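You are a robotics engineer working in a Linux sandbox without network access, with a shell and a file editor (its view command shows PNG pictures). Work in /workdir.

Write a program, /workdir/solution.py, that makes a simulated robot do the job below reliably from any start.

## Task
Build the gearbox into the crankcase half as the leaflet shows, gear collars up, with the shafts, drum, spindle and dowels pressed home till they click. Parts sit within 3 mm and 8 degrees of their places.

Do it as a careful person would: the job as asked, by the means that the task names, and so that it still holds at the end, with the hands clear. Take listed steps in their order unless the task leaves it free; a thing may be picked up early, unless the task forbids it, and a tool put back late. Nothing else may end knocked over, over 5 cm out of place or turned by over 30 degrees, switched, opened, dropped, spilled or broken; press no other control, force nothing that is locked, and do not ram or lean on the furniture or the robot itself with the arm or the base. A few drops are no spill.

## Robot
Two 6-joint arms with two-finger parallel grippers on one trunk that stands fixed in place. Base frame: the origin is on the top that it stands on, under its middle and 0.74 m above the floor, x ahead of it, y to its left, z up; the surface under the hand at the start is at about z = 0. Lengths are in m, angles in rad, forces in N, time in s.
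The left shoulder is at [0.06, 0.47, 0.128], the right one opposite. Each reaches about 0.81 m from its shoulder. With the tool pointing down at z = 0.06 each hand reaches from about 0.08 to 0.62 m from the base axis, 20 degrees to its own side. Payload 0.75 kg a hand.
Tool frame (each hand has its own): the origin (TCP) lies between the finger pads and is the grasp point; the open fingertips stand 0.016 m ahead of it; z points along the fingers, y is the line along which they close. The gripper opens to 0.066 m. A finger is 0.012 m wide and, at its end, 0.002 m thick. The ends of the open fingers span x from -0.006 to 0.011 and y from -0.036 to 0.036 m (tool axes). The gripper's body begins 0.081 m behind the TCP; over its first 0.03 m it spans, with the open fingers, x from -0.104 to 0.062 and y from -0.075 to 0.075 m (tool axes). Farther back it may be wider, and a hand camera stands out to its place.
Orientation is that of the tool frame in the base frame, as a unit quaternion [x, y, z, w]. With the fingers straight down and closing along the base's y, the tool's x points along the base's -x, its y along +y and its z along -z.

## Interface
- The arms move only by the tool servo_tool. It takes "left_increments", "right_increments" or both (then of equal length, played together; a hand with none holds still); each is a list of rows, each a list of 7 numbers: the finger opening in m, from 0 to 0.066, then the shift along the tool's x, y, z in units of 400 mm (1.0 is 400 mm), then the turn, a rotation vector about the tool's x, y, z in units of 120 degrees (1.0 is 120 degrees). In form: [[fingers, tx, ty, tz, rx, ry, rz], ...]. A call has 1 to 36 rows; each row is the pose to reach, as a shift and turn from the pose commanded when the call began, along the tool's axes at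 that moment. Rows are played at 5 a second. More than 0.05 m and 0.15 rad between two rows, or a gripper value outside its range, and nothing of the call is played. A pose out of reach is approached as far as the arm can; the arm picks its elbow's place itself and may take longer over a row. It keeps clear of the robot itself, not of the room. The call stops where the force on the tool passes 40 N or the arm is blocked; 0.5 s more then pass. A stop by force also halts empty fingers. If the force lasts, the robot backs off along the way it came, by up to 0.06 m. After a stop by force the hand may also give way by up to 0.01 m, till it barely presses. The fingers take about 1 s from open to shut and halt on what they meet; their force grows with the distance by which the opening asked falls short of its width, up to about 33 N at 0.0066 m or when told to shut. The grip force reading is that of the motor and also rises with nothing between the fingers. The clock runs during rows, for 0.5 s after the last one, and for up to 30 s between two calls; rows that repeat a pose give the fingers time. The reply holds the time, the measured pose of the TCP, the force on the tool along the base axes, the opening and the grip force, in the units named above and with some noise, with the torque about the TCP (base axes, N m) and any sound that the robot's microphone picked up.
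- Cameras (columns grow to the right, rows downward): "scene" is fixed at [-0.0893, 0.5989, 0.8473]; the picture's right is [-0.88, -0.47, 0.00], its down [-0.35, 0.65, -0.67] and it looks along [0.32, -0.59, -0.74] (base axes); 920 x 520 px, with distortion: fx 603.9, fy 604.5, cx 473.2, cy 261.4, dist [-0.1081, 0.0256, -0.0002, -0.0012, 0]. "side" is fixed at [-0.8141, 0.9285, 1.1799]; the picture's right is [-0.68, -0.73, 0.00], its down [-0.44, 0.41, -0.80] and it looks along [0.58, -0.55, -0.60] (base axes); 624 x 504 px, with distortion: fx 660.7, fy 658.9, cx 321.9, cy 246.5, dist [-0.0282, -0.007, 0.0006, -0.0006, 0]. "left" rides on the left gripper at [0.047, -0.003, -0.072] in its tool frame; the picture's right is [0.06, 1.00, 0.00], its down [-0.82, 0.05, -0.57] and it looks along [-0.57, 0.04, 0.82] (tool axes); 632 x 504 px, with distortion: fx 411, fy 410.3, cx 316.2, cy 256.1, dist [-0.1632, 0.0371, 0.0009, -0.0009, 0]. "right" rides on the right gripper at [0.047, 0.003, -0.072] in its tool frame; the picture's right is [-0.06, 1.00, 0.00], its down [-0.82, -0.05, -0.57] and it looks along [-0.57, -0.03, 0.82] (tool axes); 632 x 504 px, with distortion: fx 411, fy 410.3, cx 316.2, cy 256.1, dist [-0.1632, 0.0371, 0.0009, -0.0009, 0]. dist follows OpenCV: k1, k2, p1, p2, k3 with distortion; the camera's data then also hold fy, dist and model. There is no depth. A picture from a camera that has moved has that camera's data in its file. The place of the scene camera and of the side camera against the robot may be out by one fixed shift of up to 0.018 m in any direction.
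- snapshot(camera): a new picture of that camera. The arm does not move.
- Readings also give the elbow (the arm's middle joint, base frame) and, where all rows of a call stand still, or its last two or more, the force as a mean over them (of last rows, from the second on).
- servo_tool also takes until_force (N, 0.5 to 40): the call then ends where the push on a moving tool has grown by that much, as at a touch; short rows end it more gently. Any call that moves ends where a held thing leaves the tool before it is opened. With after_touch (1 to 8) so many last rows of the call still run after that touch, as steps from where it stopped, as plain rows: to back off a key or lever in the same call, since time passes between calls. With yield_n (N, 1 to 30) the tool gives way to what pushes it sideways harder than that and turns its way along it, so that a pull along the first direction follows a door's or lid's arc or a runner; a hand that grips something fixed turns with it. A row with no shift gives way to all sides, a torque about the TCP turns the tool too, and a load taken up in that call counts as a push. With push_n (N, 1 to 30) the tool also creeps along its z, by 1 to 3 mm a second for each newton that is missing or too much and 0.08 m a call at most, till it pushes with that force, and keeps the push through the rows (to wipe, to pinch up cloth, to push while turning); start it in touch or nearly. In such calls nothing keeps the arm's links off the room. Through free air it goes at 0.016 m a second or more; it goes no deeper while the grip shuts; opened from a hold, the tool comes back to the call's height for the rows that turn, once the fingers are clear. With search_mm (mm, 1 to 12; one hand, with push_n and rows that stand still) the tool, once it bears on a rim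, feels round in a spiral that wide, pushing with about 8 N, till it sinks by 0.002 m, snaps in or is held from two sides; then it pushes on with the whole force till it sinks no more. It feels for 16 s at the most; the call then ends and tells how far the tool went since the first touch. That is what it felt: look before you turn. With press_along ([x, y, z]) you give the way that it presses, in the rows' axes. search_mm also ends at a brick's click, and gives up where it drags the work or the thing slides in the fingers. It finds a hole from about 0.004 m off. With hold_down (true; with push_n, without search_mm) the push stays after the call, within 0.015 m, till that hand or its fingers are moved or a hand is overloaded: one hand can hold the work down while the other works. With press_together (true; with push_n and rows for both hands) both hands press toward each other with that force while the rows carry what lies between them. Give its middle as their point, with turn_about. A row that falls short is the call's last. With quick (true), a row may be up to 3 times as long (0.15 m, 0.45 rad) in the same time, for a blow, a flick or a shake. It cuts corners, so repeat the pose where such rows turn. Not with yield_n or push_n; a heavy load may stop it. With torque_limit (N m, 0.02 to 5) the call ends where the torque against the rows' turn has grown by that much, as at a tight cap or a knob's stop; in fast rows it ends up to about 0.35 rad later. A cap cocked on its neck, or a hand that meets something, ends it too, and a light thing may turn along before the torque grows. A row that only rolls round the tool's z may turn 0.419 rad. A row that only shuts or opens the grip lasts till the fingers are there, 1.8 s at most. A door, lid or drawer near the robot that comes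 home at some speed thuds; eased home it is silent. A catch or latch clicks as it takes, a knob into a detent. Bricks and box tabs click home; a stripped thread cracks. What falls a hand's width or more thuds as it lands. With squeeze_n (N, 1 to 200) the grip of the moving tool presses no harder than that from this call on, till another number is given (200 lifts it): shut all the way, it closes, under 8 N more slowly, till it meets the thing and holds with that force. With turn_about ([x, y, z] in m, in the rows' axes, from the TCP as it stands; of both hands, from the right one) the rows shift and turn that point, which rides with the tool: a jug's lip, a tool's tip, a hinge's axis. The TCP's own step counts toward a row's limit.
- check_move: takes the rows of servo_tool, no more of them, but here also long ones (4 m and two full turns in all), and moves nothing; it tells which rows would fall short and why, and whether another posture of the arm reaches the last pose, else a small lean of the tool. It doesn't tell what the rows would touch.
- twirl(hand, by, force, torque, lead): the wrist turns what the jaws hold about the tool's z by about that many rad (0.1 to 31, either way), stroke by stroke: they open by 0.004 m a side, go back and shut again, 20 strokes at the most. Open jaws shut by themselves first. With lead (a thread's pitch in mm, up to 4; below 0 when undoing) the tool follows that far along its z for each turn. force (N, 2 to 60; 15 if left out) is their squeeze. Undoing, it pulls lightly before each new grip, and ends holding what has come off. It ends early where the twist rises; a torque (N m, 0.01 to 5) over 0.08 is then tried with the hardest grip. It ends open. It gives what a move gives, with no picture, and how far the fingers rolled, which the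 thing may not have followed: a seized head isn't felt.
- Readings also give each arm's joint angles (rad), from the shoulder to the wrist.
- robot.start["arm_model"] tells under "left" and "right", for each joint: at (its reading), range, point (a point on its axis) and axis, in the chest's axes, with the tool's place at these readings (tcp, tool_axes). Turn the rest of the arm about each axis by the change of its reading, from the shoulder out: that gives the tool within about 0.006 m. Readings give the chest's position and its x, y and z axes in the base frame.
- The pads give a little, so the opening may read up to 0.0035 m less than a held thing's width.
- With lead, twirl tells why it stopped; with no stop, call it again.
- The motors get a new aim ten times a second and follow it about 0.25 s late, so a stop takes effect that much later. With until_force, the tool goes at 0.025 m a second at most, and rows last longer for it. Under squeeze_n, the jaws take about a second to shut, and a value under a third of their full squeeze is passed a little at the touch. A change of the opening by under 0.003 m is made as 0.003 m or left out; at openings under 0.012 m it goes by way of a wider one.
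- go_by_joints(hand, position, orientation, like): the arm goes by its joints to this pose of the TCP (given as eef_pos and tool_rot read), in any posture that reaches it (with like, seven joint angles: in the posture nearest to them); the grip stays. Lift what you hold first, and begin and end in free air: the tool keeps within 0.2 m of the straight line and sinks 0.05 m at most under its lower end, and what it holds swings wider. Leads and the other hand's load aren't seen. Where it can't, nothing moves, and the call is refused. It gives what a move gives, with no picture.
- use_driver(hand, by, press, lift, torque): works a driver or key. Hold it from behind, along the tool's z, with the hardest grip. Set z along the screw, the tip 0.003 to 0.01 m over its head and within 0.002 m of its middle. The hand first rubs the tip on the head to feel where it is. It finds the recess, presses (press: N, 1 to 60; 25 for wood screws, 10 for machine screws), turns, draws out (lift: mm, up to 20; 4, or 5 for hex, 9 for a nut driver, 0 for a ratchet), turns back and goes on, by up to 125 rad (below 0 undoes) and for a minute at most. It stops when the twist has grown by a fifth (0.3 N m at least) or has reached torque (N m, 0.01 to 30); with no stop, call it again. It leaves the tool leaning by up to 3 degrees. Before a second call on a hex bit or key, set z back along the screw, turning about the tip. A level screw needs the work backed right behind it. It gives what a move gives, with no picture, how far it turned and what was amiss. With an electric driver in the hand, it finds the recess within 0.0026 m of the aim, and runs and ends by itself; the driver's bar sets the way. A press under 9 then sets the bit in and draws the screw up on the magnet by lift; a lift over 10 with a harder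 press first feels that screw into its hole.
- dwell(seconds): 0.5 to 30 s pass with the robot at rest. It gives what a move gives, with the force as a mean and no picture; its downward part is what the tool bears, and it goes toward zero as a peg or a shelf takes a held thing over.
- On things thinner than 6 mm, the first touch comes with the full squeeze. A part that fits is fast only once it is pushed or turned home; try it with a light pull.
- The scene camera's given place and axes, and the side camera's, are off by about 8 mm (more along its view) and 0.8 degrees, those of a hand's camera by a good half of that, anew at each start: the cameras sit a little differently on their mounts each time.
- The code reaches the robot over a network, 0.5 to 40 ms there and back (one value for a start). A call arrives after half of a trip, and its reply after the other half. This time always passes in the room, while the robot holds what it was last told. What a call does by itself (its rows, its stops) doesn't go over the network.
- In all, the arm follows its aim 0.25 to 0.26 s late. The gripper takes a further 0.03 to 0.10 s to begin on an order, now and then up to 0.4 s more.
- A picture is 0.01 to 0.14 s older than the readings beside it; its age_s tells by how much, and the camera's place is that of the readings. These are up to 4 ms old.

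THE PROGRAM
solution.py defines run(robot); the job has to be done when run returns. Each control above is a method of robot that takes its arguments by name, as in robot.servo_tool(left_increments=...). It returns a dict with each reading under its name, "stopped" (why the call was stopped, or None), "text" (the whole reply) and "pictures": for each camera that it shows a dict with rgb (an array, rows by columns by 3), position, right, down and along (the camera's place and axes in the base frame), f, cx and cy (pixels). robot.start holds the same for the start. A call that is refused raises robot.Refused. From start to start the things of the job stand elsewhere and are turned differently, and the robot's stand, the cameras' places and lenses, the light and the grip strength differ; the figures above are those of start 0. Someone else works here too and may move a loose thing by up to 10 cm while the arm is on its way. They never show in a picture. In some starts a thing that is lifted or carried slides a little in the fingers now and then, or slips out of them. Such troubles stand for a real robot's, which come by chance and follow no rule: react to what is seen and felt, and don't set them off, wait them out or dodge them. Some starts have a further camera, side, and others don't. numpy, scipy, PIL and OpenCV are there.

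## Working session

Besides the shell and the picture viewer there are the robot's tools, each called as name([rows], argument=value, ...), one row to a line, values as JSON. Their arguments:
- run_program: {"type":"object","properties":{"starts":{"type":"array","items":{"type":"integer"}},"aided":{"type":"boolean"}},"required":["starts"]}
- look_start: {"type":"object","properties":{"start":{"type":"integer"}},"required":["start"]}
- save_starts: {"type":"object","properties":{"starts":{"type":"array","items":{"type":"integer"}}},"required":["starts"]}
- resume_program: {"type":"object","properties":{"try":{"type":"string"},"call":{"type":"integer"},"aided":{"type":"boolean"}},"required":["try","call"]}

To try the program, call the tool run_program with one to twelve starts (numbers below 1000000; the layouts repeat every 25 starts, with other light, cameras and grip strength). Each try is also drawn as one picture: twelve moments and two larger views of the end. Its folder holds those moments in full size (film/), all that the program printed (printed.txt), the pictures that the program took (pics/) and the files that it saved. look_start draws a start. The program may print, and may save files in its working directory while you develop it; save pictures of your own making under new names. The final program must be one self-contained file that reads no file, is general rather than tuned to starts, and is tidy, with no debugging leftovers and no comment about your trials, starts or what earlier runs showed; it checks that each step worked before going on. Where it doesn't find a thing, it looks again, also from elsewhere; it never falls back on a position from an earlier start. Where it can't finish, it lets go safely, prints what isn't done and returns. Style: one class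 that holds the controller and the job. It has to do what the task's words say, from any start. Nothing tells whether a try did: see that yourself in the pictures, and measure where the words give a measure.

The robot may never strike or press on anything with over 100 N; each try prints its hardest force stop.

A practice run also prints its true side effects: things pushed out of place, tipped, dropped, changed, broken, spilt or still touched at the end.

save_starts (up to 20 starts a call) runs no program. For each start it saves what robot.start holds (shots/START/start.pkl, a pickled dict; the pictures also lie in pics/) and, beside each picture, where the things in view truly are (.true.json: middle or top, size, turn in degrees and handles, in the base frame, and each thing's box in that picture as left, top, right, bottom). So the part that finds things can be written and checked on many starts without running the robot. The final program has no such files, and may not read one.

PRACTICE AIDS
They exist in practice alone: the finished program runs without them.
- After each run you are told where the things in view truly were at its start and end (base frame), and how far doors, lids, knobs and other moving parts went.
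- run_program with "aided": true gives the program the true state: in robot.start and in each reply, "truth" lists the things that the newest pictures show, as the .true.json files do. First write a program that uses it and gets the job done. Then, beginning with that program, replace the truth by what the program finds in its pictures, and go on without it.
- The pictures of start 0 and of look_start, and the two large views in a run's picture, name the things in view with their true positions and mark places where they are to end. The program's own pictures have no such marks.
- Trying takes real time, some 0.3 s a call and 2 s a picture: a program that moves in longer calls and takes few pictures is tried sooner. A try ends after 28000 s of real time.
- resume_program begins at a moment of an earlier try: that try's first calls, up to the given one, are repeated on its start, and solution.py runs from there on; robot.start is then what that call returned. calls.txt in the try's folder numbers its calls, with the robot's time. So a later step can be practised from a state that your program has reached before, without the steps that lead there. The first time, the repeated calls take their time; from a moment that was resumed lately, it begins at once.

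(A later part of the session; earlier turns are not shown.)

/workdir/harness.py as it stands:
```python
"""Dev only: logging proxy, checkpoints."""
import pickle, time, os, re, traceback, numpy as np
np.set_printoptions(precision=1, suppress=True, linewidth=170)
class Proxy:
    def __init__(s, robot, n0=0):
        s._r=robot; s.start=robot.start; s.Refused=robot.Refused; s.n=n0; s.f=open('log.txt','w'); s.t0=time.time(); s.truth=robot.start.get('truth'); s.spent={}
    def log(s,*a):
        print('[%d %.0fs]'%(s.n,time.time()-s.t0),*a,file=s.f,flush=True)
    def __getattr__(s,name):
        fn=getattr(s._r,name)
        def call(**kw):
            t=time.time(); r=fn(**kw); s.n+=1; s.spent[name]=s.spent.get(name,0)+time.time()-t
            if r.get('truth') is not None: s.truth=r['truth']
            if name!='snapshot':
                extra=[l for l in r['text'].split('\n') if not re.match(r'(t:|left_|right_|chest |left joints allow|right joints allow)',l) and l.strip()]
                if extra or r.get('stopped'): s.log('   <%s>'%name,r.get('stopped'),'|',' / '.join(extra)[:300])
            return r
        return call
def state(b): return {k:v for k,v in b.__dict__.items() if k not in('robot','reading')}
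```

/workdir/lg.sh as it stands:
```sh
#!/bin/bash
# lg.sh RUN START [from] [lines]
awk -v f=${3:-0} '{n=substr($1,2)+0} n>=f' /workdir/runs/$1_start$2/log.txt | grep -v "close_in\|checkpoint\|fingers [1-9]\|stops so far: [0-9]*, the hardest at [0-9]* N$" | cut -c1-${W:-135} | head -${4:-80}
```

```bash
cd /workdir; cat exp.py; cat tmp/devwrap.py; python taps.py 052; grep -n "plan case dowel" runs/052_start123/log.txt | head -3
```

```text
from gearbox import *
from harness import *
import gearbox,sys
def hl(T):
    h=np.arctan2(-T[0,1],T[1,1]); return round(h/DEG),round(np.arctan2(T[0,2]*np.cos(h)+T[1,2]*np.sin(h),-T[2,2])/DEG)
FIT=[]; _fit=gearbox.fit_part
def _f(*a,**k):
    r=_fit(*a,**k); FIT.append((a[2],*r)); del FIT[:-3]; return r
gearbox.fit_part=_f
DROPS={}
class Exp(GearboxBuilder):
    def log(s,*a): s.robot.log(*a)
    def keep(s,view,tag,part,before,after,extra=''):
        v=Record(**{k:x for k,x in vars(view).items() if k not in('channels','edges','hidden','tints')}); v.tag=tag; v.n=s.robot.n; v.name=part.name; v.expect=before; v.fitted=after
        v.rgb=cv2.imencode('.jpg',v.rgb,[1,97])[1]
        c=carry(after,part.model.middle); d=twist_of(inverse(view.tool)@after@inverse(before)@view.tool); msg=''
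        ts=[t for t in s.robot.truth or [] if t['name']==part.name]
        if ts:
            t=min(ts,key=lambda t:np.linalg.norm(1000*np.array(t['centre'])-c)); msg='truth-fit %s tilt %s yaw %.0f'%(1000*np.array(t['centre'])-c,t['tilt'],t['yaw'])
        s.log('  ',tag,'moved',after[:3,3]-before[:3,3],'rot',d[3:]/DEG,'tilt %.1f'%(np.arccos(after[2,2].clip(-1,1))/DEG),'found %.2f'%FIT[-1][2],msg,extra)
        os.makedirs('v',exist_ok=True); pickle.dump(v,open('v/%03d.pkl'%v.n,'wb'))
    def refit_resting(s,v,p,*a):
        b=p.pose; r=super().refit_resting(v,p,*a); s.keep(v,'rest',p,b,p.pose,'MISSING'*int(r==np.inf)); return r
    def refit_held(s,v,p):
        g=p.grip; r=super().refit_held(v,p); s.keep(v,'held',p,v.tool@inverse(g),v.tool@inverse(p.grip),'w %.1f'%v.width); return r
    def find_on_post(s,v,p):
        r=super().find_on_post(v,p); s.keep(v,'seat',p,*FIT[-1][:2],'drop %.1f -> '%p.drop+('NOT SEEN' if r is None else 'up %.1f'%(r[2,3]-p.pose[2,3]))); return r
    def touch_down(s,h,pt,place):
        s.aim=place; r=super().touch_down(h,pt,place); s.log('   TAP',s.robot.n-s.n_in,'to',carry(s.tool(h),pt)-place,'q2 %.2f'%s.joints(h)[2]); return r
    def lean_on(s,h,pt,f):
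        r=super().lean_on(h,pt,f)
        if f: s.log('     lean',f,r-getattr(s,'aim',0),'F',np.round(s.reading.get(h+'_mean force',s.reading[h+'_wrist_force'])))
        return r
    def lower(s,h,pt,bottom,f):
        n=s.robot.n; r=super().lower(h,pt,bottom,f); s.log('   lower',s.robot.n-n,'to %.1f'%bottom,'got %.1f'%r); return r
    def send(s,h,poses,way,hold=1,touching=False):
        a=s.joints(h); l=s.lead[h].copy(); c=s.command(h)
        try: return super().send(h,poses,way,hold,touching)
        finally:
            with open('sends.pkl','ab') as f: pickle.dump((s.robot.n,h,a,l,c,poses[-1],way,s.joints(h),touching,bool(s.reading['stopped'] or s.fell_short()),s.held is not None,sys._getframe(1).f_code.co_name),f)
    def recover(s):
        s.log('SLIPPED',s.held.name,'width',s.width(s.held.hand),'at',s.tool(s.held.hand)[:3,3]); super().recover()
    def forget(s,p,**k):
        s.log('FORGET',p.name); super().forget(p,**k)
    def build_in(s,part):
        k=[p is part for p in s.parts].index(True); checkpoint(s,k); s.k=k; r=super().build_in(part); s.log('STAGE',k,part.name,'done' if r else 'FAILED'); return r
    def pick(s,part,plan):
        r=super().pick(part,plan)
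        if r and DROPS.get(s.k):
            h=DROPS[s.k].pop(); s.glide(part.hand,within_reach(part.hand,shift(z=h-25)@s.tool(part.hand)),16); s.log('FORCED DROP from',h)
            s.set_fingers(part.hand,min(66,part.width+14)); s.set_fingers(part.hand,0); raise InterruptedError()
        return r
    def drift(s,v,p):
        r=super().drift(v,p); s.log('   drift',r,'%.2f'%FIT[-1][2]); return r
    def plan_stage(s,part):
        t=time.time(); p=super().plan_stage(part)
        s.log('plan',part.name,carry(part.pose,part.model.middle),'axis',part.pose[:3,2],'cost %.1f'%p.cost,*([p.hand,hl(p.stance),"risk %.0f"%p.risk,'to',p.goal.pose[:3,3]] if p.cost<np.inf else []),'%.0fs'%(time.time()-t)); return p
    def look_at(s,place,*a):
        v=super().look_at(place,*a); x,y=np.round(place[:2])
        if a:
            s.log('look_down',x,y,*a,v and v.hand,'missing',[p.name for p in s.parts if p.pose is None])
            if v:
                os.makedirs('v',exist_ok=True); w=Record(**{k:x for k,x in vars(v).items() if k!='channels'},tag='search',n=s.robot.n); w.rgb=cv2.imencode('.jpg',v.rgb,[1,97])[1]; pickle.dump(w,open('v/%03d.pkl'%w.n,'wb'))
        return v
    def map_bench(s,views):
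        pickle.dump(([Record(**{k:x for k,x in vars(v).items() if k!='channels'}) for v in views],s.case,s.offsets,s.mount),open('survey.pkl','wb')); super().map_bench(views)
    def close_in(s,h,pt,place,*a,**k):
        n=s.robot.n; r=super().close_in(h,pt,place,*a,**k); e=carry(s.tool(h),pt)-place; s.n_in=s.robot.n
        if not a[1:] or a[1]!=2.0: s.log('   close_in',s.robot.n-n,'->',e)
        return r
    def set_fingers(s,h,o):
        T=s.tool(h); super().set_fingers(h,o); s.log('   fingers %.0f -> %.1f'%(o,s.width(h)),'tool moved',s.tool(h)[:3,3]-T[:3,3])
def checkpoint(b,k):
    pickle.dump((k,b.robot.n,state(b)),open('ck%02d.pkl'%k,'wb')); b.log('== checkpoint',k)
def boot(robot,cls,ck=None):
    if ck:
        k,n,st=pickle.load(open('/workdir/runs/'+ck,'rb')); b=cls(Proxy(robot,n)); b.__dict__.update(st)
        for p in b.parts: p.model=MODELS[p.name]; p.solids=p.model.solids; p.stage=p.__dict__.get('stage')
        return b,k
    return cls(Proxy(robot)),None

def main(robot,ck=None,stages=None,cls=Exp):
    b,k=boot(robot,cls,ck)
    try:
        if k is None and stages is None: return b.run()
        if k is None:
            b.survey(b.calibrate()); b.log('case',b.case[:3,3])
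            b.search(lambda: any(p.pose is None for p in b.parts),b.case[:3,3]*[1,1,0])
        for k in stages or range(k,len(STAGES)):
            if not b.build_in(b.parts[k]):
                print('FAILED',k,STAGES[k].name)
                if not DROPS: break
    except Exception:
        b.log(traceback.format_exc()); print(traceback.format_exc()[-600:])
import sys; sys.path.insert(0,'/workdir')
from exp import *
def run(robot): main(robot)
052_start121 CS1. MS1. g1. g0!SF L22 g0F L97 g0F L12 g0F FAILED L102 [822 1536s
052_start123 CS1. MS2. g1. g1. g0F g1. FK1. g1. g1. FK1. g1. g1. W1. W1. SP1. DR1 DR1. PI1 PI1. ST13 ST1. DO1ppp DO1 DO4pp DO1 DO1pp DO1 DO1ppp DO1 DO1pppp DO1 DO3 DO1pp DO1 DO2ppp FAILED L0 [1746 2261s
052_start124 CS1. MS1. g1. g1. g1. FK1. g0F g1. g1. FK1. g1. g1. W1. W1. SP1. DR1 DR1pp DR1. PI1. ST1. DO1p. DO1pp DO1 DO1p. L0 [983 1373s
052_start125 CS1. MS1. g1. g1. g1. FK1. g0!SF g1. g1. FK1. g1. g1. W1. W2. SP1. DR1 DR1. PI1. ST1. DO1pp DO1 DO1pp. DO6pp DO0F DO0F L41 DO0F DO0F L30 DO0F L55 DO0F L53 DO0F L43 DO0F L38 DO0F L33 DO0F L41 DO0F L20 DO0F L39 DO0F FAILED L0 [2102 3386s
052_start127 CS1. MS1. g1. g1. g1. FK1 FK1. g1. g1. FK1. g1. g1. W1. W2. SP1. DR2. PI1 PI1. ST1. DO1p. DO3p. L0 [923 1147s
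052_start129 CS1. MS2. g1. g1. g1. FK1 FK1. g1. g1. FK1. g1. g1. W2. W2. SP2. DR1 DR1. PI1 PI1. ST1. DO1pp DO1 DO3ppp DO1 DO0F DO1 DO1ppp DO1 DO6pp DO0 DO1 DO1pp DO3!S DO0 FAILED L0 [1514 2114s
468:[945 1191s] plan case dowel [ 393.  -171.4    4.9] axis [-0.8  0.6  0. ] cost 8.6 right (146, 40) risk 0 to [332.7  72.2  44.8] 14s
506:[1024 1303s] plan case dowel [332.7  72.2  56.8] axis [-0. -0. -1.] cost 15.6 right (-130, -40) risk 0 to [200.   8.   5.] 30s
519:[1048 1339s] plan case dowel [200.  20.   5.] axis [0. 1. 0.] cost 7.1 left (-90, 30) risk 0 to [332.7  72.2  44.8] 7s
```

```bash
cd /workdir; W=170 ./lg.sh 052 123 945 230 | grep -v "^.*rest moved\|drift"
```

```text
[945 1177s] STAGE 16 oil strainer done
[945 1191s] plan case dowel [ 393.  -171.4    4.9] axis [-0.8  0.6  0. ] cost 8.6 right (146, 40) risk 0 to [332.7  72.2  44.8] 14s
[955 1201s]    fingers 0 -> 8.4 tool moved [-0.1 -0.1 -0. ]
[957 1202s]    held moved [0.  0.3 0.2] rot [ 0.  -0.3 -0. ] tilt 91.0 found 0.57  w 8.4
[959 1207s]    held moved [0.1 0.2 0.5] rot [-0.   1.3 -0. ] tilt 1.4 found 0.66  w 8.4
[961 1209s]    held moved [-0.1 -0.1  0.2] rot [ 0.  -0.1  0. ] tilt 0.2 found 0.70  w 8.4
[968 1216s]    TAP 2 to [ 0.6  0.1 -0.8] q2 1.62
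[969 1218s]      lean 4 [-0.9  0.2 -6. ] F [-0.  1.  3.]
[969 1218s]    lower 0 to 50.0 got 50.2
[973 1222s]    seat moved [0.2 0.  0.3] rot [ 0.1 -0.1  0.1] tilt 0.2 found 0.49  drop 4.2 -> up 0.3
[982 1235s]    TAP 3 to [0.9 0.7 2.6] q2 1.17
[983 1236s]      lean 7 [1.4 0.3 2.5] F [ 1.  0. 17.]
[984 1237s]      lean 8 [1.4 0.1 2.7] F [-1. -3. 17.]
[985 1238s]      lean 13 [ 1.5 -0.1  2.7] F [-1. -3. 23.]
[986 1238s]      lean 17 [ 1.6 -0.2  2.6] F [-0. -1. 26.]
[987 1239s]      lean 21 [ 1.5 -0.4  2.6] F [-3. -6. 29.]
[988 1240s]      lean 25 [ 1.8 -0.5  2.6] F [ 1.  2. 37.]
[999 1251s]    TAP 3 to [1.3 0.9 3.5] q2 1.17
[1000 1252s]      lean 8 [1.4 0.8 3.5] F [-1. -3. 19.]
[1001 1253s]      lean 13 [ 1.7 -0.3  3.1] F [ 0. -0. 26.]
[1002 1254s]      lean 17 [ 1.6 -0.6  3. ] F [-1. -2. 28.]
[1003 1255s]      lean 21 [ 1.7 -0.7  2.9] F [-3. -7. 31.]
[1004 1256s]      lean 25 [ 1.9 -0.8  2.9] F [-2. -6. 37.]
[1016 1266s]    TAP 3 to [1.1 1.8 2.9] q2 1.15
[1017 1267s]      lean 8 [1.1 0.2 2.1] F [-3. -6. 15.]
[1018 1268s]      lean 13 [ 1.2 -0.   2.1] F [-3. -5. 19.]
[1019 1268s]      lean 17 [ 1.1 -0.1  2. ] F [-0. -1. 25.]
[1020 1269s]      lean 21 [ 1.1 -0.2  2. ] F [-4. -8. 27.]
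[1021 1270s]      lean 25 [ 1.2 -0.2  2. ] F [-0. -1. 35.]
[1024 1303s] plan case dowel [332.7  72.2  56.8] axis [-0. -0. -1.] cost 15.6 right (-130, -40) risk 0 to [200.   8.   5.] 30s
[1034 1319s]    fingers 0 -> 8.4 tool moved [ 0.1  0.4 -0.1]
[1036 1321s]    held moved [-0.2  0.2  0.8] rot [0.1 3.  0. ] tilt 177.8 found 0.61  w 8.4
[1038 1325s]    held moved [-0.   0.5 -0.1] rot [-0.1 -0.8 -0.1] tilt 88.9 found 0.70  w 8.4
[1042 1328s]    TAP 1 to [1.3 0.9 0.7] q2 2.12
[1044 1330s]      lean 3 [1.9 1.4 0.6] F [-2. -4.  6.]
[1044 1330s]    lower 2 to 4.5 got 5.6
[1048 1339s] plan case dowel [200.  20.   5.] axis [0. 1. 0.] cost 7.1 left (-90, 30) risk 0 to [332.7  72.2  44.8] 7s
[1063 1351s]    fingers 0 -> 8.4 tool moved [ 0.4 -1.3  0. ]
[1065 1353s]    held moved [ 0.1 -0.2  0.6] rot [ 0.  -0.7  0. ] tilt 90.1 found 0.64  w 8.4
[1068 1360s]    held moved [ 0.  -1.2  0.8] rot [0.  2.1 0. ] tilt 2.2 found 0.72  w 8.4
[1070 1362s]    held moved [-0.1 -0.1 -0.2] rot [-0.  0. -0.] tilt 0.2 found 0.73  w 8.4
[1074 1367s]    TAP 2 to [ 0.6 -1.4 -0.4] q2 2.10
[1075 1368s]      lean 4 [ 0.7 -1.7 -0.5] F [-2.  2.  8.]
[1076 1369s]      lean 6 [ 0.7 -1.8 -0.5] F [-4.  4. 11.]
[1077 1370s]      lean 8 [ 0.8 -2.2 -0.5] F [-2.  3. 14.]
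[1081 1373s]    held moved [-0.   0.1 -0. ] rot [-0.  -0.2 -0. ] tilt 0.1 found 0.70  w 8.4
[1088 1381s]    TAP 1 to [ 1.6 -2.1  0.8] q2 2.10
[1089 1382s]      lean 4 [ 1.8 -1.9 -0.7] F [-0.  2.  6.]
[1090 1383s]      lean 6 [ 1.9 -2.  -0.7] F [-3.  6.  9.]
[1091 1384s]      lean 8 [ 2.4 -2.4 -0.7] F [-2.  4. 12.]
[1095 1387s]    held moved [-0.   0.1  0. ] rot [-0.  -0.1 -0. ] tilt 0.5 found 0.69  w 8.4
[1103 1395s]    TAP 2 to [-0.7 -1.3 -0.3] q2 2.11
[1104 1396s]      lean 4 [-0.7 -0.3 -1.6] F [-0.  3.  9.]
[1105 1397s]      lean 6 [-0.5 -0.2 -1.8] F [-0.  2. 11.]
[1106 1398s]      lean 8 [-0.3  0.  -2.1] F [-0.  4. 14.]
[1110 1401s]    held moved [ 0.   0.1 -0. ] rot [ 0.  -0.3  0. ] tilt 0.2 found 0.69  w 8.4
[1114 1407s]    TAP 1 to [-0.4 -0.1 -0.4] q2 2.12
[1115 1408s]      lean 4 [-0.1  0.1 -2.2] F [-0.  1.  5.]
[1116 1409s]      lean 6 [-0.1  0.5 -7.9] F [ 2. -3.  5.]
[1116 1409s]    lower 0 to 51.4 got 49.7
[1120 1413s]    seat moved [-0.1 -0.3  1. ] rot [ 0.1 -0.3  0.2] tilt 0.4 found 0.47  drop 4.0 -> up 1.0
[1129 1423s]    TAP 3 to [ 1.3 -1.   2.2] q2 1.64
[1130 1424s]    <servo_tool> None | heard: snap
[1130 1424s]      lean 7 [ 0.4 -0.4  1.2] F [-2.  3. 15.]
[1131 1425s]      lean 8 [ 0.5 -0.4  1.2] F [ 0. -0. 19.]
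[1132 1426s]      lean 13 [ 0.4 -0.2  1.2] F [-3.  4. 22.]
[1133 1428s]      lean 17 [ 0.5 -0.2  1.2] F [-0.  1. 29.]
[1134 1429s]      lean 21 [ 0.5 -0.2  1.2] F [-3.  4. 32.]
[1143 1438s]    TAP 1 to [ 0.4 -0.5  1. ] q2 1.63
[1144 1439s]      lean 8 [ 0.4 -0.4  0.8] F [-2.  1. 13.]
[1145 1440s]      lean 13 [ 0.4 -0.3  0.7] F [-3.  3. 18.]
[1146 1441s]      lean 17 [ 0.4 -0.3  0.7] F [-1.  2. 23.]
[1147 1442s]      lean 21 [ 0.4 -0.2  0.7] F [-2.  2. 27.]
[1148 1443s]      lean 25 [ 0.4 -0.2  0.7] F [-3.  4. 31.]
[1151 1491s] plan case dowel [332.7  72.2  56.8] axis [-0. -0. -1.] cost 15.6 right (-130, -40) risk 0 to [200.   8.   5.] 46s
[1162 1511s]    fingers 0 -> 8.4 tool moved [-0.4  0.2 -0.4]
[1163 1512s]    <servo_tool> None | heard: pop
[1164 1513s]    held moved [-0.1  0.5  1.2] rot [0.2 4.1 0. ] tilt 176.6 found 0.63  w 8.4
[1166 1516s]    held moved [ 0.   0.8 -0.1] rot [-0.1 -0.4 -0. ] tilt 89.4 found 0.69  w 8.4
[1170 1520s]    TAP 1 to [0.1 0.7 1. ] q2 2.13
[1172 1522s]      lean 3 [1.7 1.7 0.9] F [-1. -3.  6.]
[1172 1522s]    lower 2 to 4.5 got 5.9
[1176 1531s] plan case dowel [200.  20.   5.] axis [0. 1. 0.] cost 7.1 left (-90, 30) risk 0 to [332.7  72.2  44.8] 7s
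[1191 1543s]    fingers 0 -> 8.4 tool moved [ 1.2 -1.3 -0.2]
[1193 1544s]    held moved [ 0.1 -0.4  0.9] rot [-0.  -1.5 -0. ] tilt 91.0 found 0.64  w 8.4
[1196 1549s]    held moved [0.  0.1 0.1] rot [ 0.  -0.1  0. ] tilt 0.5 found 0.69  w 8.4
[1198 1550s]    held moved [-0.  -0.  -0.1] rot [-0. -0. -0.] tilt 0.2 found 0.70  w 8.4
[1204 1556s]    TAP 2 to [ 0.3  0.3 -1.3] q2 2.12
[1205 1556s]      lean 4 [-0.5  0.9 -4.5] F [ 2. -3.  4.]
[1206 1557s]      lean 6 [-0.6  1.2 -9. ] F [ 3. -5.  5.]
[1206 1557s]    lower 0 to 51.3 got 48.4
[1210 1561s]    seat moved [-0.3 -0.   0.3] rot [ 0.2 -0.2  0.3] tilt 0.4 found 0.46  drop 4.0 -> up 0.3
[1220 1572s]    TAP 3 to [ 1.  -0.   0.9] q2 1.64
[1221 1573s]      lean 7 [0.8 0.1 0.8] F [ 2. -1. 17.]
[1222 1573s]      lean 8 [0.7 0.1 0.9] F [ 0.  0. 17.]
[1223 1574s]      lean 13 [0.8 0.1 0.8] F [ 2. -2. 24.]
[1224 1575s]      lean 17 [0.9 0.1 0.8] F [ 3. -3. 30.]
[1225 1576s]      lean 21 [0.9 0.2 0.7] F [ 4. -4. 35.]
[1235 1583s]    TAP 2 to [-0.  -0.7  1. ] q2 1.63
[1236 1584s]      lean 8 [-0.  -0.6  1. ] F [-0.  1. 16.]
[1237 1585s]      lean 13 [-0.2 -0.6  1. ] F [-0.  1. 23.]
[1238 1586s]      lean 17 [-0.3 -0.3  0.8] F [ 1. -0. 27.]
[1239 1587s]      lean 21 [-0.3 -0.3  0.8] F [ 2. -1. 31.]
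[1242 1617s] plan case dowel [332.7  72.2  56.8] axis [-0. -0. -1.] cost 15.6 right (-130, -40) risk 0 to [200.   8.   5.] 28s
[1257 1639s]    fingers 0 -> 8.4 tool moved [-0.   0.3 -0.4]
[1259 1641s]    held moved [-0.4  0.2  1.1] rot [0.1 3.2 0. ] tilt 177.8 found 0.63  w 8.4
[1261 1647s]    held moved [-0.1  0.9  0.4] rot [ 0.1 -0.1  0.1] tilt 89.6 found 0.66  w 8.4
[1273 1656s]    TAP 3 to [-1.8  1.   1.3] q2 2.14
[1275 1658s]      lean 3 [-1.2  2.5  1.6] F [-1. -5. 12.]
[1275 1658s]    lower 2 to 4.5 got 6.6
[1279 1668s] plan case dowel [200.  20.   5.] axis [0. 1. 0.] cost 7.1 left (-90, 30) risk 0 to [332.7  72.2  44.8] 8s
[1291 1680s]    fingers 0 -> 8.4 tool moved [-0.4 -0.1 -0.4]
[1293 1682s]    held moved [0.1 0.3 0.3] rot [ 0.  -1.1  0.1] tilt 89.9 found 0.62  w 8.4
[1296 1688s]    held moved [-0.  -1.1  0.6] rot [-0.   1.4 -0.1] tilt 1.3 found 0.66  w 8.4
[1298 1690s]    held moved [-0.  -0.1  0. ] rot [-0.   0.3 -0. ] tilt 0.7 found 0.73  w 8.4
[1302 1695s]    TAP 1 to [-1.6 -0.  -2.1] q2 2.11
[1303 1696s]      lean 4 [-0.5  0.8 -5.6] F [ 1. -2.  4.]
[1304 1697s]      lean 6 [-0.7  0.7 -9.1] F [-1. -1.  6.]
[1304 1697s]    lower 0 to 51.4 got 48.4
[1308 1702s]    seat moved [-0.4 -0.2  0.9] rot [ 0.3 -0.2  0.4] tilt 0.5 found 0.46  drop 4.0 -> up 0.9
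[1317 1711s]    TAP 3 to [ 1.3 -1.5  2.2] q2 1.64
[1318 1712s]    <servo_tool> None | heard: snap
[1318 1712s]      lean 7 [ 0.5 -0.4  1.1] F [ 1. -0. 17.]
[1319 1713s]      lean 8 [ 0.5 -0.3  1.1] F [ 2. -3. 18.]
[1320 1714s]      lean 13 [ 0.4 -0.2  1.1] F [ 1.  0. 23.]
[1321 1715s]      lean 17 [ 0.4 -0.2  1.1] F [ 0.  1. 28.]
[1322 1716s]      lean 21 [ 0.4 -0.2  1.1] F [-1.  1. 32.]
[1332 1724s]    TAP 1 to [-0.1  0.4  0.5] q2 1.63
[1333 1725s]      lean 8 [-0.1  0.5  0.4] F [ 0.  1. 13.]
[1334 1726s]      lean 13 [-0.2  0.6  0.4] F [-1.  1. 20.]
[1335 1727s]      lean 17 [-0.2  0.7  0.4] F [ 1. -1. 26.]
[1336 1728s]      lean 21 [-0.2  0.9  0.3] F [ 0.  0. 29.]
[1337 1729s]      lean 25 [-0.2  1.2  0.5] F [ 1. -2. 33.]
[1347 1739s]    TAP 1 to [0.5 0.6 0.9] q2 1.63
[1348 1740s]      lean 8 [0.5 0.8 0.8] F [-2.  2. 12.]
[1349 1741s]      lean 13 [0.5 0.9 0.8] F [ 1. -2. 19.]
[1350 1743s]      lean 17 [0.5 1.1 0.7] F [ 1. -2. 23.]
[1351 1743s]      lean 21 [0.3 1.1 0.8] F [ 0. -1. 27.]
[1352 1745s]      lean 25 [0.4 1.2 0.8] F [-3.  3. 30.]
[1355 1771s] plan case dowel [332.7  72.2  56.8] axis [-0. -0. -1.] cost 15.6 right (-130, -40) risk 0 to [200.   8.   5.] 24s
[1369 1790s]    fingers 0 -> 8.4 tool moved [-0.3  0.5  0.1]
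[1370 1791s]    <servo_tool> None | heard: pop
[1371 1792s]    held moved [-0.5  0.1  0.9] rot [0.1 2.3 0. ] tilt 178.7 found 0.62  w 8.4
[1373 1797s]    held moved [-0.1  0.6 -0.1] rot [-0.1 -0.7 -0. ] tilt 89.0 found 0.67  w 8.4
[1383 1805s]    TAP 3 to [0.8 1.2 1.2] q2 2.12
[1385 1807s]      lean 3 [-0.9  1.9  1.2] F [-0.  0.  6.]
[1385 1807s]    lower 2 to 4.5 got 6.2
[1389 1816s] plan case dowel [200.  20.   5.] axis [0. 1. 0.] cost 7.1 left (-90, 30) risk 0 to [332.7  72.2  44.8] 6s
[1402 1831s]    fingers 0 -> 8.4 tool moved [ 0.3 -0.5  0.2]
[1404 1834s]    held moved [ 0.2  0.3 -0. ] rot [-0. -1. -0.] tilt 90.2 found 0.62  w 8.4
[1407 1841s]    held moved [-0.   0.3  0.1] rot [ 0.  -0.3  0. ] tilt 0.6 found 0.67  w 8.4
[1409 1843s]    held moved [ 0.  -0.1  0. ] rot [0.  0.3 0. ] tilt 0.2 found 0.69  w 8.4
[1412 1849s]    TAP 1 to [ 0.9 -0.9 -0. ] q2 2.12
[1413 1850s]      lean 4 [ 0.5 -0.7 -2.4] F [-2.  4.  8.]
[1414 1852s]      lean 6 [ 0.4 -0.7 -2.5] F [-3.  3. 11.]
[1415 1853s]      lean 8 [-0.6  0.5 -9.9] F [ 3. -5.  4.]
[1415 1853s]    lower 0 to 51.5 got 47.7
[1419 1858s]    seat moved [-0.4 -0.   0.3] rot [ 0.2 -0.1  0.4] tilt 0.4 found 0.48  drop 4.0 -> up 0.3
[1428 1870s]    TAP 3 to [ 0.6 -0.7  1.3] q2 1.63
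[1429 1871s]      lean 7 [ 0.6 -0.4  1.2] F [-0.  1. 16.]
[1430 1872s]      lean 8 [ 0.5 -0.4  1.1] F [ 0. -1. 19.]
[1431 1873s]      lean 13 [ 0.5 -0.4  1.1] F [-2.  4. 23.]
[1432 1875s]      lean 17 [ 0.3 -0.3  1. ] F [-2.  1. 29.]
[1433 1876s]      lean 21 [-0.3 -0.2  1. ] F [ 0.  0. 35.]
[1447 1887s]    TAP 3 to [ 1.2 -1.   0.9] q2 1.63
[1448 1888s]      lean 8 [ 1.8 -1.8  1.1] F [ 1. -1. 15.]
[1449 1889s]      lean 13 [ 1.9 -1.8  1. ] F [-0.  1. 22.]
[1450 1890s]      lean 17 [ 1.9 -1.7  1. ] F [-0.  0. 25.]
[1451 1891s]      lean 21 [ 1.8 -1.7  1. ] F [ 1. -1. 29.]
[1452 1892s]      lean 25 [ 1.9 -1.7  1. ] F [-0. -0. 34.]
[1460 1900s]    TAP 1 to [0.6 0.4 0.7] q2 1.63
[1461 1901s]      lean 8 [0.5 0.5 0.5] F [ 1. -1. 13.]
[1462 1902s]      lean 13 [0.  1.1 0.4] F [-1.  0. 18.]
[1463 1903s]      lean 17 [-0.1  1.9  0.3] F [-1.  2. 22.]
[1464 1904s]      lean 21 [-0.1  2.1  0.3] F [-0.  0. 27.]
[1465 1905s]      lean 25 [-0.1  2.2  0.3] F [-4.  4. 30.]
[1466 1906s]      lean 28 [-0.1  2.2  0.3] F [-1.  0. 34.]
[1476 1915s]    TAP 3 to [ 0.2 -1.   1.4] q2 1.64
[1477 1916s]      lean 8 [ 0.2 -0.9  1.4] F [ 1. -0. 19.]
[1478 1916s]      lean 13 [ 0.2 -0.9  1.4] F [-2.  2. 25.]
[1479 1917s]      lean 17 [-0.2 -0.8  1.3] F [-1.  1. 28.]
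```

```bash
cd /workdir; grep -n "heard" runs/052_start129/log.txt | cut -c1-100; n=$(grep "STAGE 17" runs/052_start125/log.txt | sed 's/^\[\([0-9]*\).*/\1/'); W=170 ./lg.sh 052 125 $n 125
```

```text
18:[91 136s]    <servo_tool> None | heard: snap
48:[141 179s]    <servo_tool> None | heard: snap
335:[667 833s]    <servo_tool> None | heard: snap
368:[726 968s]    <servo_tool> None | heard: snap
444:[870 1159s]    <servo_tool> None | heard: snap
464:[905 1226s]    <servo_tool> None | heard: pop
651:[1298 1769s]    <servo_tool> None | heard: snap
680:[1346 1881s]    <servo_tool> None | heard: pop
[913 1226s] STAGE 17 case dowel done
[913 1246s] plan case dowel [ 273.4 -477.     4.9] axis [ 1.  0. -0.] cost 15.2 right (1, -40) risk 0 to [ 369.9 -145.4   44.9] 20s
[916 1254s]    rest moved [ 0.4 -0.4 -0. ] rot [ 1.2  0.  -1.5] tilt 90.0 found 0.58  
[918 1255s]    rest moved [-0.  -0.2  0.4] rot [ 0.3 -0.  -0.3] tilt 90.0 found 0.59  
[923 1257s]    fingers 0 -> 8.3 tool moved [-0.1 -0.1 -0.5]
[925 1259s]    held moved [-0.5  0.1  0.3] rot [-0.   0.2  0. ] tilt 90.7 found 0.62  w 8.3
[927 1263s]    held moved [-0.  -0.9 -0. ] rot [-0.   0.5  0. ] tilt 0.7 found 0.61  w 8.3
[929 1265s]    held moved [0.  0.2 0.2] rot [ 0.  -1.5 -0. ] tilt 1.2 found 0.61  w 8.3
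[929 1267s]    drift [0.  0.4 0.9] 0.42
[937 1273s]    TAP 1 to [3.4 2.1 0.9] q2 2.06
[938 1273s]      lean 4 [3.3 2.5 0.3] F [-7. -4.  6.]
[939 1275s]      lean 6 [3.5 2.7 0.2] F [-7. -5.  9.]
[940 1276s]      lean 8 [ 4.5  4.1 -0.1] F [-4. -3. 11.]
[944 1280s]    held moved [-0.  -0.4  0.1] rot [-0.   0.8  0. ] tilt 0.7 found 0.63  w 8.3
[944 1284s]    drift [-0.1  0.4  1. ] 0.41
[953 1290s]    TAP 2 to [-0.2  1.8 -0. ] q2 2.09
[954 1292s]      lean 4 [ 0.1  2.1 -0.1] F [ 3. -1.  9.]
[955 1293s]      lean 6 [ 0.1  2.2 -0.2] F [-1. -2. 12.]
[956 1294s]      lean 8 [ 0.2  2.2 -0.3] F [ 1. -1. 14.]
[960 1297s]    held moved [-0.1 -0.4  0. ] rot [-0.   0.4  0. ] tilt 0.5 found 0.58  w 8.3
[960 1301s]    drift [0.  0.  0.8] 0.43
[965 1305s]    TAP 1 to [-1.  -0.9  0.1] q2 2.10
[966 1306s]      lean 4 [-0.8 -1.1 -0.1] F [-1.  2.  5.]
[967 1307s]      lean 6 [-0.8 -1.2 -0.2] F [-0.  3.  6.]
[968 1308s]      lean 8 [-0.8 -1.2 -0.2] F [ 1.  2. 11.]
[972 1312s]    held moved [0.1 0.  0. ] rot [ 0.  -0.4 -0. ] tilt 0.9 found 0.65  w 8.3
[972 1314s]    drift [0.1 0.1 0.9] 0.43
[980 1319s]    TAP 1 to [2.2 1.1 0.4] q2 2.07
[981 1320s]      lean 4 [2.9 1.4 0.2] F [-6. -4.  7.]
[982 1321s]      lean 6 [3.  1.5 0.2] F [-4. -3.  9.]
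[983 1322s]      lean 8 [3.2 1.7 0.1] F [-5. -2. 11.]
[987 1325s]    held moved [-0.   0.  -0.1] rot [-0.   1.1  0. ] tilt 1.1 found 0.59  w 8.3
[989 1326s]    held moved [0.  0.2 0.1] rot [ 0. -1. -0.] tilt 0.8 found 0.59  w 8.3
[989 1329s]    drift [-0.1  0.2  1. ] 0.43
[995 1333s]    TAP 1 to [2.6 0.7 0.2] q2 2.08
[996 1334s]      lean 4 [ 2.5  0.7 -0.1] F [-5. -3.  6.]
[997 1335s]      lean 6 [ 2.6  0.7 -0.1] F [-5. -2.  8.]
[998 1336s]      lean 8 [ 2.5  1.  -0.2] F [-5. -3. 12.]
[1002 1339s]    held moved [ 0.3 -0.2 -0.1] rot [ 0.1  1.3 -0.1] tilt 0.7 found 0.57  w 8.6
[1004 1341s]    held moved [-0. -0.  0.] rot [ 0. -0. -0.] tilt 0.2 found 0.58  w 8.6
[1004 1342s]    drift [0.  0.4 0.8] 0.44
[1009 1346s]    TAP 1 to [-0.3 -0.8 -0.9] q2 2.09
[1010 1347s]      lean 4 [ 0.2 -1.  -1.3] F [-1.  0.  7.]
[1011 1348s]      lean 6 [ 0.2 -1.  -6.5] F [2. 4. 3.]
[1011 1348s]    lower 0 to 49.7 got 49.3
[1015 1352s]    drift [0.2 0.4 1. ] 0.42
[1015 1353s]    seat moved [ 0.1 -0.   1.3] rot [-0.  -0.1  0.1] tilt 0.2 found 0.46  drop 4.0 -> up 1.3
[1018 1363s]    drift [ 0.4  0.1 -0.2] 0.54
[1026 1367s]    TAP 2 to [1.3 1.1 0.2] q2 1.53
[1027 1368s]      lean 7 [ 1.4  1.1 -0.1] F [-1. -1. 12.]
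[1028 1369s]      lean 8 [ 1.4  1.1 -0.2] F [-2. -2. 14.]
[1029 1370s]      lean 13 [ 1.4  1.1 -0.2] F [-2. -2. 18.]
[1030 1371s]      lean 17 [ 2.1  1.5 -0. ] F [-0. -1. 24.]
[1031 1372s]      lean 21 [ 1.5  1.2 -0.1] F [-6. -6. 26.]
[1032 1372s]      lean 25 [ 1.5  1.3 -0.2] F [-3. -3. 31.]
[1036 1378s]    drift [ 0.3 -0.1 -0.1] 0.52
[1040 1380s]    TAP 1 to [ 0.3 -0.4  0.4] q2 1.55
[1041 1381s]      lean 8 [-0.  -0.6  0.3] F [-2. -2. 11.]
[1042 1382s]      lean 13 [ 0.2 -0.4  0.2] F [-2. -2. 18.]
[1043 1383s]      lean 17 [ 0.2 -0.4  0.1] F [-0. -1. 21.]
[1044 1384s]      lean 21 [ 0.1 -0.4 -0.1] F [-2. -2. 25.]
[1045 1384s]      lean 25 [ 0.  -0.4 -0.1] F [-2. -2. 28.]
[1046 1385s]      lean 28 [ 0.  -0.4 -0.2] F [-3. -4. 31.]
[1049 1416s] plan case dowel [ 369.9 -145.4   56.9] axis [ 0.  0. -1.] cost inf 28s
[1049 1416s] FORGET case dowel
[1051 1424s] look_down 370.0 -146.0 250 right missing ['case dowel']
[1053 1426s] look_down 330.0 -60.0 250 right missing ['case dowel']
[1053 1499s] plan case dowel [ 245.  -110.7   11.9] axis [-0.  1.  0.] cost 55.1 right (-180, -16) risk 2 to [ 164.2 -151.2    4.9] 72s
[1056 1510s]    rest moved [-0.6  0.4 -0.3] rot [-0.4 -0.   0.6] tilt 90.1 found 0.26  
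[1058 1511s]    rest moved [0. 0. 0.] rot [-0. -0. -0.] tilt 90.1 found 0.24  MISSING
[1061 1513s] FORGET case dowel
[1063 1515s] look_down 244.0 -110.0 250 right missing ['case dowel']
[1065 1516s] look_down 332.0 -68.0 250 right missing ['case dowel']
[1068 1522s] look_down 174.0 -30.0 250 right missing ['case dowel']
[1071 1525s] look_down 218.0 232.0 250 left missing ['case dowel']
[1074 1529s] look_down 36.0 -338.0 250 right missing ['case dowel']
[1076 1531s] look_down 474.0 -112.0 250 right missing ['case dowel']
[1079 1535s] look_down 224.0 406.0 250 left missing ['case dowel']
[1081 1538s] look_down 500.0 34.0 250 left missing ['case dowel']
[1083 1541s] look_down 604.0 484.0 250 left missing ['case dowel']
[1085 1543s] look_down 704.0 184.0 250 left missing ['case dowel']
[1087 1545s] look_down 714.0 296.0 250 left missing ['case dowel']
[1092 1552s] look_down 714.0 -316.0 250 right missing ['case dowel']
[1096 1557s] look_down 388.0 340.0 250 left missing ['case dowel']
[1098 1559s] look_down 28.0 352.0 250 left missing ['case dowel']
[1100 1562s] look_down 222.0 494.0 250 left missing ['case dowel']
[1102 1564s] look_down 164.0 358.0 250 left missing ['case dowel']
[1106 1570s] look_down 614.0 -280.0 250 right missing ['case dowel']
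[1111 1575s] look_down 730.0 372.0 250 left missing ['case dowel']
[1115 1581s] look_down 244.0 -110.0 290 right missing ['case dowel']
[1117 1584s] look_down 132.0 -38.0 290 right missing ['case dowel']
[1119 1586s] look_down 382.0 8.0 290 right missing ['case dowel']
[1121 1590s] look_down 206.0 -296.0 290 right missing ['case dowel']
[1124 1593s] look_down 322.0 154.0 290 left missing ['case dowel']
[1126 1596s] look_down 68.0 92.0 290 left missing ['case dowel']
[1129 1600s] look_down 60.0 -304.0 290 right missing ['case dowel']
[1131 1603s] look_down 324.0 -380.0 290 right missing ['case dowel']
[1133 1607s] look_down 488.0 -42.0 290 right missing ['case dowel']
[1136 1614s] look_down 124.0 202.0 290 left missing ['case dowel']
[1138 1617s] look_down 312.0 296.0 290 left missing ['case dowel']
[1141 1621s] look_down 662.0 -336.0 290 right missing ['case dowel']
[1143 1624s] look_down 376.0 -504.0 290 right missing ['case dowel']
[1146 1629s] look_down 480.0 110.0 290 left missing ['case dowel']
[1148 1632s] look_down 662.0 292.0 290 left missing ['case dowel']
[1150 1634s] look_down 374.0 444.0 290 left missing ['case dowel']
[1152 1637s] look_down 654.0 452.0 290 left missing ['case dowel']
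[1155 1643s] look_down 46.0 340.0 290 left missing ['case dowel']
[1158 1648s] look_down 634.0 -460.0 290 right missing ['case dowel']
[1160 1650s] look_down 486.0 -526.0 290 right missing ['case dowel']
[1164 1656s] look_down 720.0 176.0 290 left missing ['case dowel']
[1168 1662s] look_down 172.0 -530.0 290 right missing ['case dowel']
[1171 1666s] look_down 396.0 530.0 290 left missing ['case dowel']
[1171 1699s] plan case dowel [258.2 494.9   4.9] axis [-1.   0.2  0. ] cost 20.1 left (167, 20) risk 2 to [156.6 151.5   4.9] 33s
[1174 1710s]    rest moved [0. 0. 0.] rot [0. 0. 0.] tilt 90.0 found 0.20  MISSING
[1177 1712s] FORGET case dowel
[1179 1714s] look_down 260.0 474.0 250 left missing ['case dowel']
[1181 1716s] look_down 350.0 448.0 250 left missing ['case dowel']
[1181 1725s] plan case dowel [196.5 450.7   4.9] axis [ 0.2  1.  -0. ] cost inf 7s
[1181 1725s] FORGET case dowel
[1183 1727s] look_down 224.0 446.0 250 left missing ['case dowel']
[1185 1733s] look_down 258.0 362.0 250 left missing ['case dowel']
[1187 1736s] look_down 156.0 412.0 250 left missing ['case dowel']
[1189 1740s] look_down 670.0 534.0 250 left missing ['case dowel']
[1191 1743s] look_down 224.0 444.0 290 left missing ['case dowel']
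[1193 1745s] look_down 340.0 380.0 290 left missing ['case dowel']
```

```bash
cd /workdir; cat tmp/off.py; cat tmp/t15.py | head -40; ls tmp | tr '\n' ' '; cat ed.py
```

```text
import sys,pickle,glob,time; sys.path.insert(0,'/workdir')
from gearbox import *
import numpy as np; np.set_printoptions(precision=1,suppress=True,linewidth=170)
def hl(T):
    h=np.arctan2(-T[0,1],T[1,1]); return round(h/DEG),round(np.arctan2(T[0,2]*np.cos(h)+T[1,2]*np.sin(h),-T[2,2])/DEG)
def offline(ck):
    k,n,st=pickle.load(open('/workdir/runs/'+ck,'rb')); b=GearboxBuilder.__new__(GearboxBuilder); b.__dict__.update(st)
    for p in b.parts: p.model=MODELS[p.name]; p.solids=p.model.solids
    return b
def surveyed(run):
    views,case,offsets,mount=pickle.load(open(f'/workdir/runs/{run}/survey.pkl','rb'))
    for v in views: v.channels=colour_channels(v.rgb)
    class R: start={'left_width':0.066,'right_width':0.066}
    b=GearboxBuilder(R); b.case,b.offsets,b.mount=case,offsets,mount; b.map_bench(views); return b,views
from tmp.t13 import *
def future(b,i):
    for o in b.parts[:i]: o.pose=b.case@o.stage.seat; o.built=True
def show(run,p,pl,t): print(run,p.name,'cost %.1f'%pl.cost,*([pl.hand,hl(pl.stance),'risk',pl.risk,'w',pl.width,'to',pl.goal.pose[:3,3]] if pl.cost<np.inf else []),'%.0fs'%(time.time()-t),flush=True)
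if __name__=='__main__':
  for run,i in (('043_start114',18),('043_start116',17),('022_start22',17)):
    b=cached(run); future(b,i); p=b.parts[i]; t=time.time(); show(run,p,b.plan_stage(p),t)
  for run in ('043_start112','043_start114','043_start116','043_start134','042_start113','040_start104'):
    for i in (17,18):
        b=cached(run); future(b,i); p=b.parts[i]; p.pose=end_for_end(p.model,b.case@p.stage.seat); p.ends_known=True; t=time.time(); show(run+str(b.case[:2,3].round()),p,b.plan_stage(p),t)
S.pkl a.py a1.py b.png ba1.pkl ba3.pkl bedsum.py big.py cal.py cf.py chk.py circ.py cmp.sh d1.py d1.txt d2.txt det.py det2.py det3.py det4.py devwrap.py e1.py e2.py e3.py e4.py e43.py e44.py e45.py e46.py e47.py e48.py e49.py e5.py e50.py e51.py e52.py e6.py e60.py e61.py e62.py e63.py e64.py gearbox_v1.py gearbox_v10.py gearbox_v11.py gearbox_v12.py gearbox_v2.py gearbox_v3.py gearbox_v4.py gearbox_v5.py gearbox_v6.py gearbox_v7.py gearbox_v8.py gearbox_v9.py gears.py grip.py hf.py hull.py ins.py kp.py l7_00.png l7_01.png l7_02.png l7_03.png l7_04.png l7_05.png l7_06.png l7_07.png l7_08.png l7_09.png l7_10.png l7_11.png l7_12.png l7_13.png l7_14.png l7_15.png l7_16.png l7_17.png l7_18.png l7_19.png l7_20.png l7_21.png l7_22.png l7_23.png l7_24.png l7_25.png l7_26.png l7_27.png l7_28.png l7_29.png l7_30.png l7_31.png l7_32.png l7_33.png l7_34.png l7_35.png l7_36.png l7_37.png l7_38.png l7_39.png l7_40.png l7_41.png l7_42.png l7_43.png l7_44.png l7_45.png l7_46.png l7_47.png l7_48.png l7_49.png l7_50.png l7_51.png l7_52.png l7_53.png l7_54.png l7_55.png l7_56.png l7_57.png l7_58.png l7_59.png l7_60.png l7_61.png l7_62.png l7_63.png l7_64.png l7_65.png m.png m1.png m2.png o.txt o1.txt o2.txt off.py okbad.pkl ortho.py others.py pl.py pl2.py pl3.py quant.py qy.pkl r2.py rf.py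 side.py sight.pkl st.py sv.py sv_022_start22.pkl sv_040_start104.pkl sv_042_start113.pkl sv_043_start112.pkl sv_043_start114.pkl sv_043_start116.pkl sv_043_start134.pkl sweep.py t1.py t10.py t11.py t12.py t13.py t14.py t15.py t16.py t16v9.py t17.py t18.py t19.py t2.py t20.py t21.py t22.py t23.py t24.py t25.py t26.py t27.py t3.py t4.py t4v9.py t5.py t6.py t7.py t8.py t9.py taps.pkl taps2.py v7.pkl v7.py """Dev: small editing helpers."""
class Ed:
    def __init__(s,f='/workdir/gearbox.py'): s.f=f; s.s=open(f).read()
    def rep(s,a,b,n=1):
        assert s.s.count(a)>=1,'missing: '+a
        assert n==0 or s.s.count(a)==1,'ambiguous: '+a
        s.s=s.s.replace(a,b)
    def between(s,a,b,new):
        i=s.s.index(a); j=s.s.index(b,i) if b else len(s.s); s.s=s.s[:i]+new+s.s[j:]
    def save(s): compile(s.s,s.f,'exec'); open(s.f,'w').write(s.s)
```

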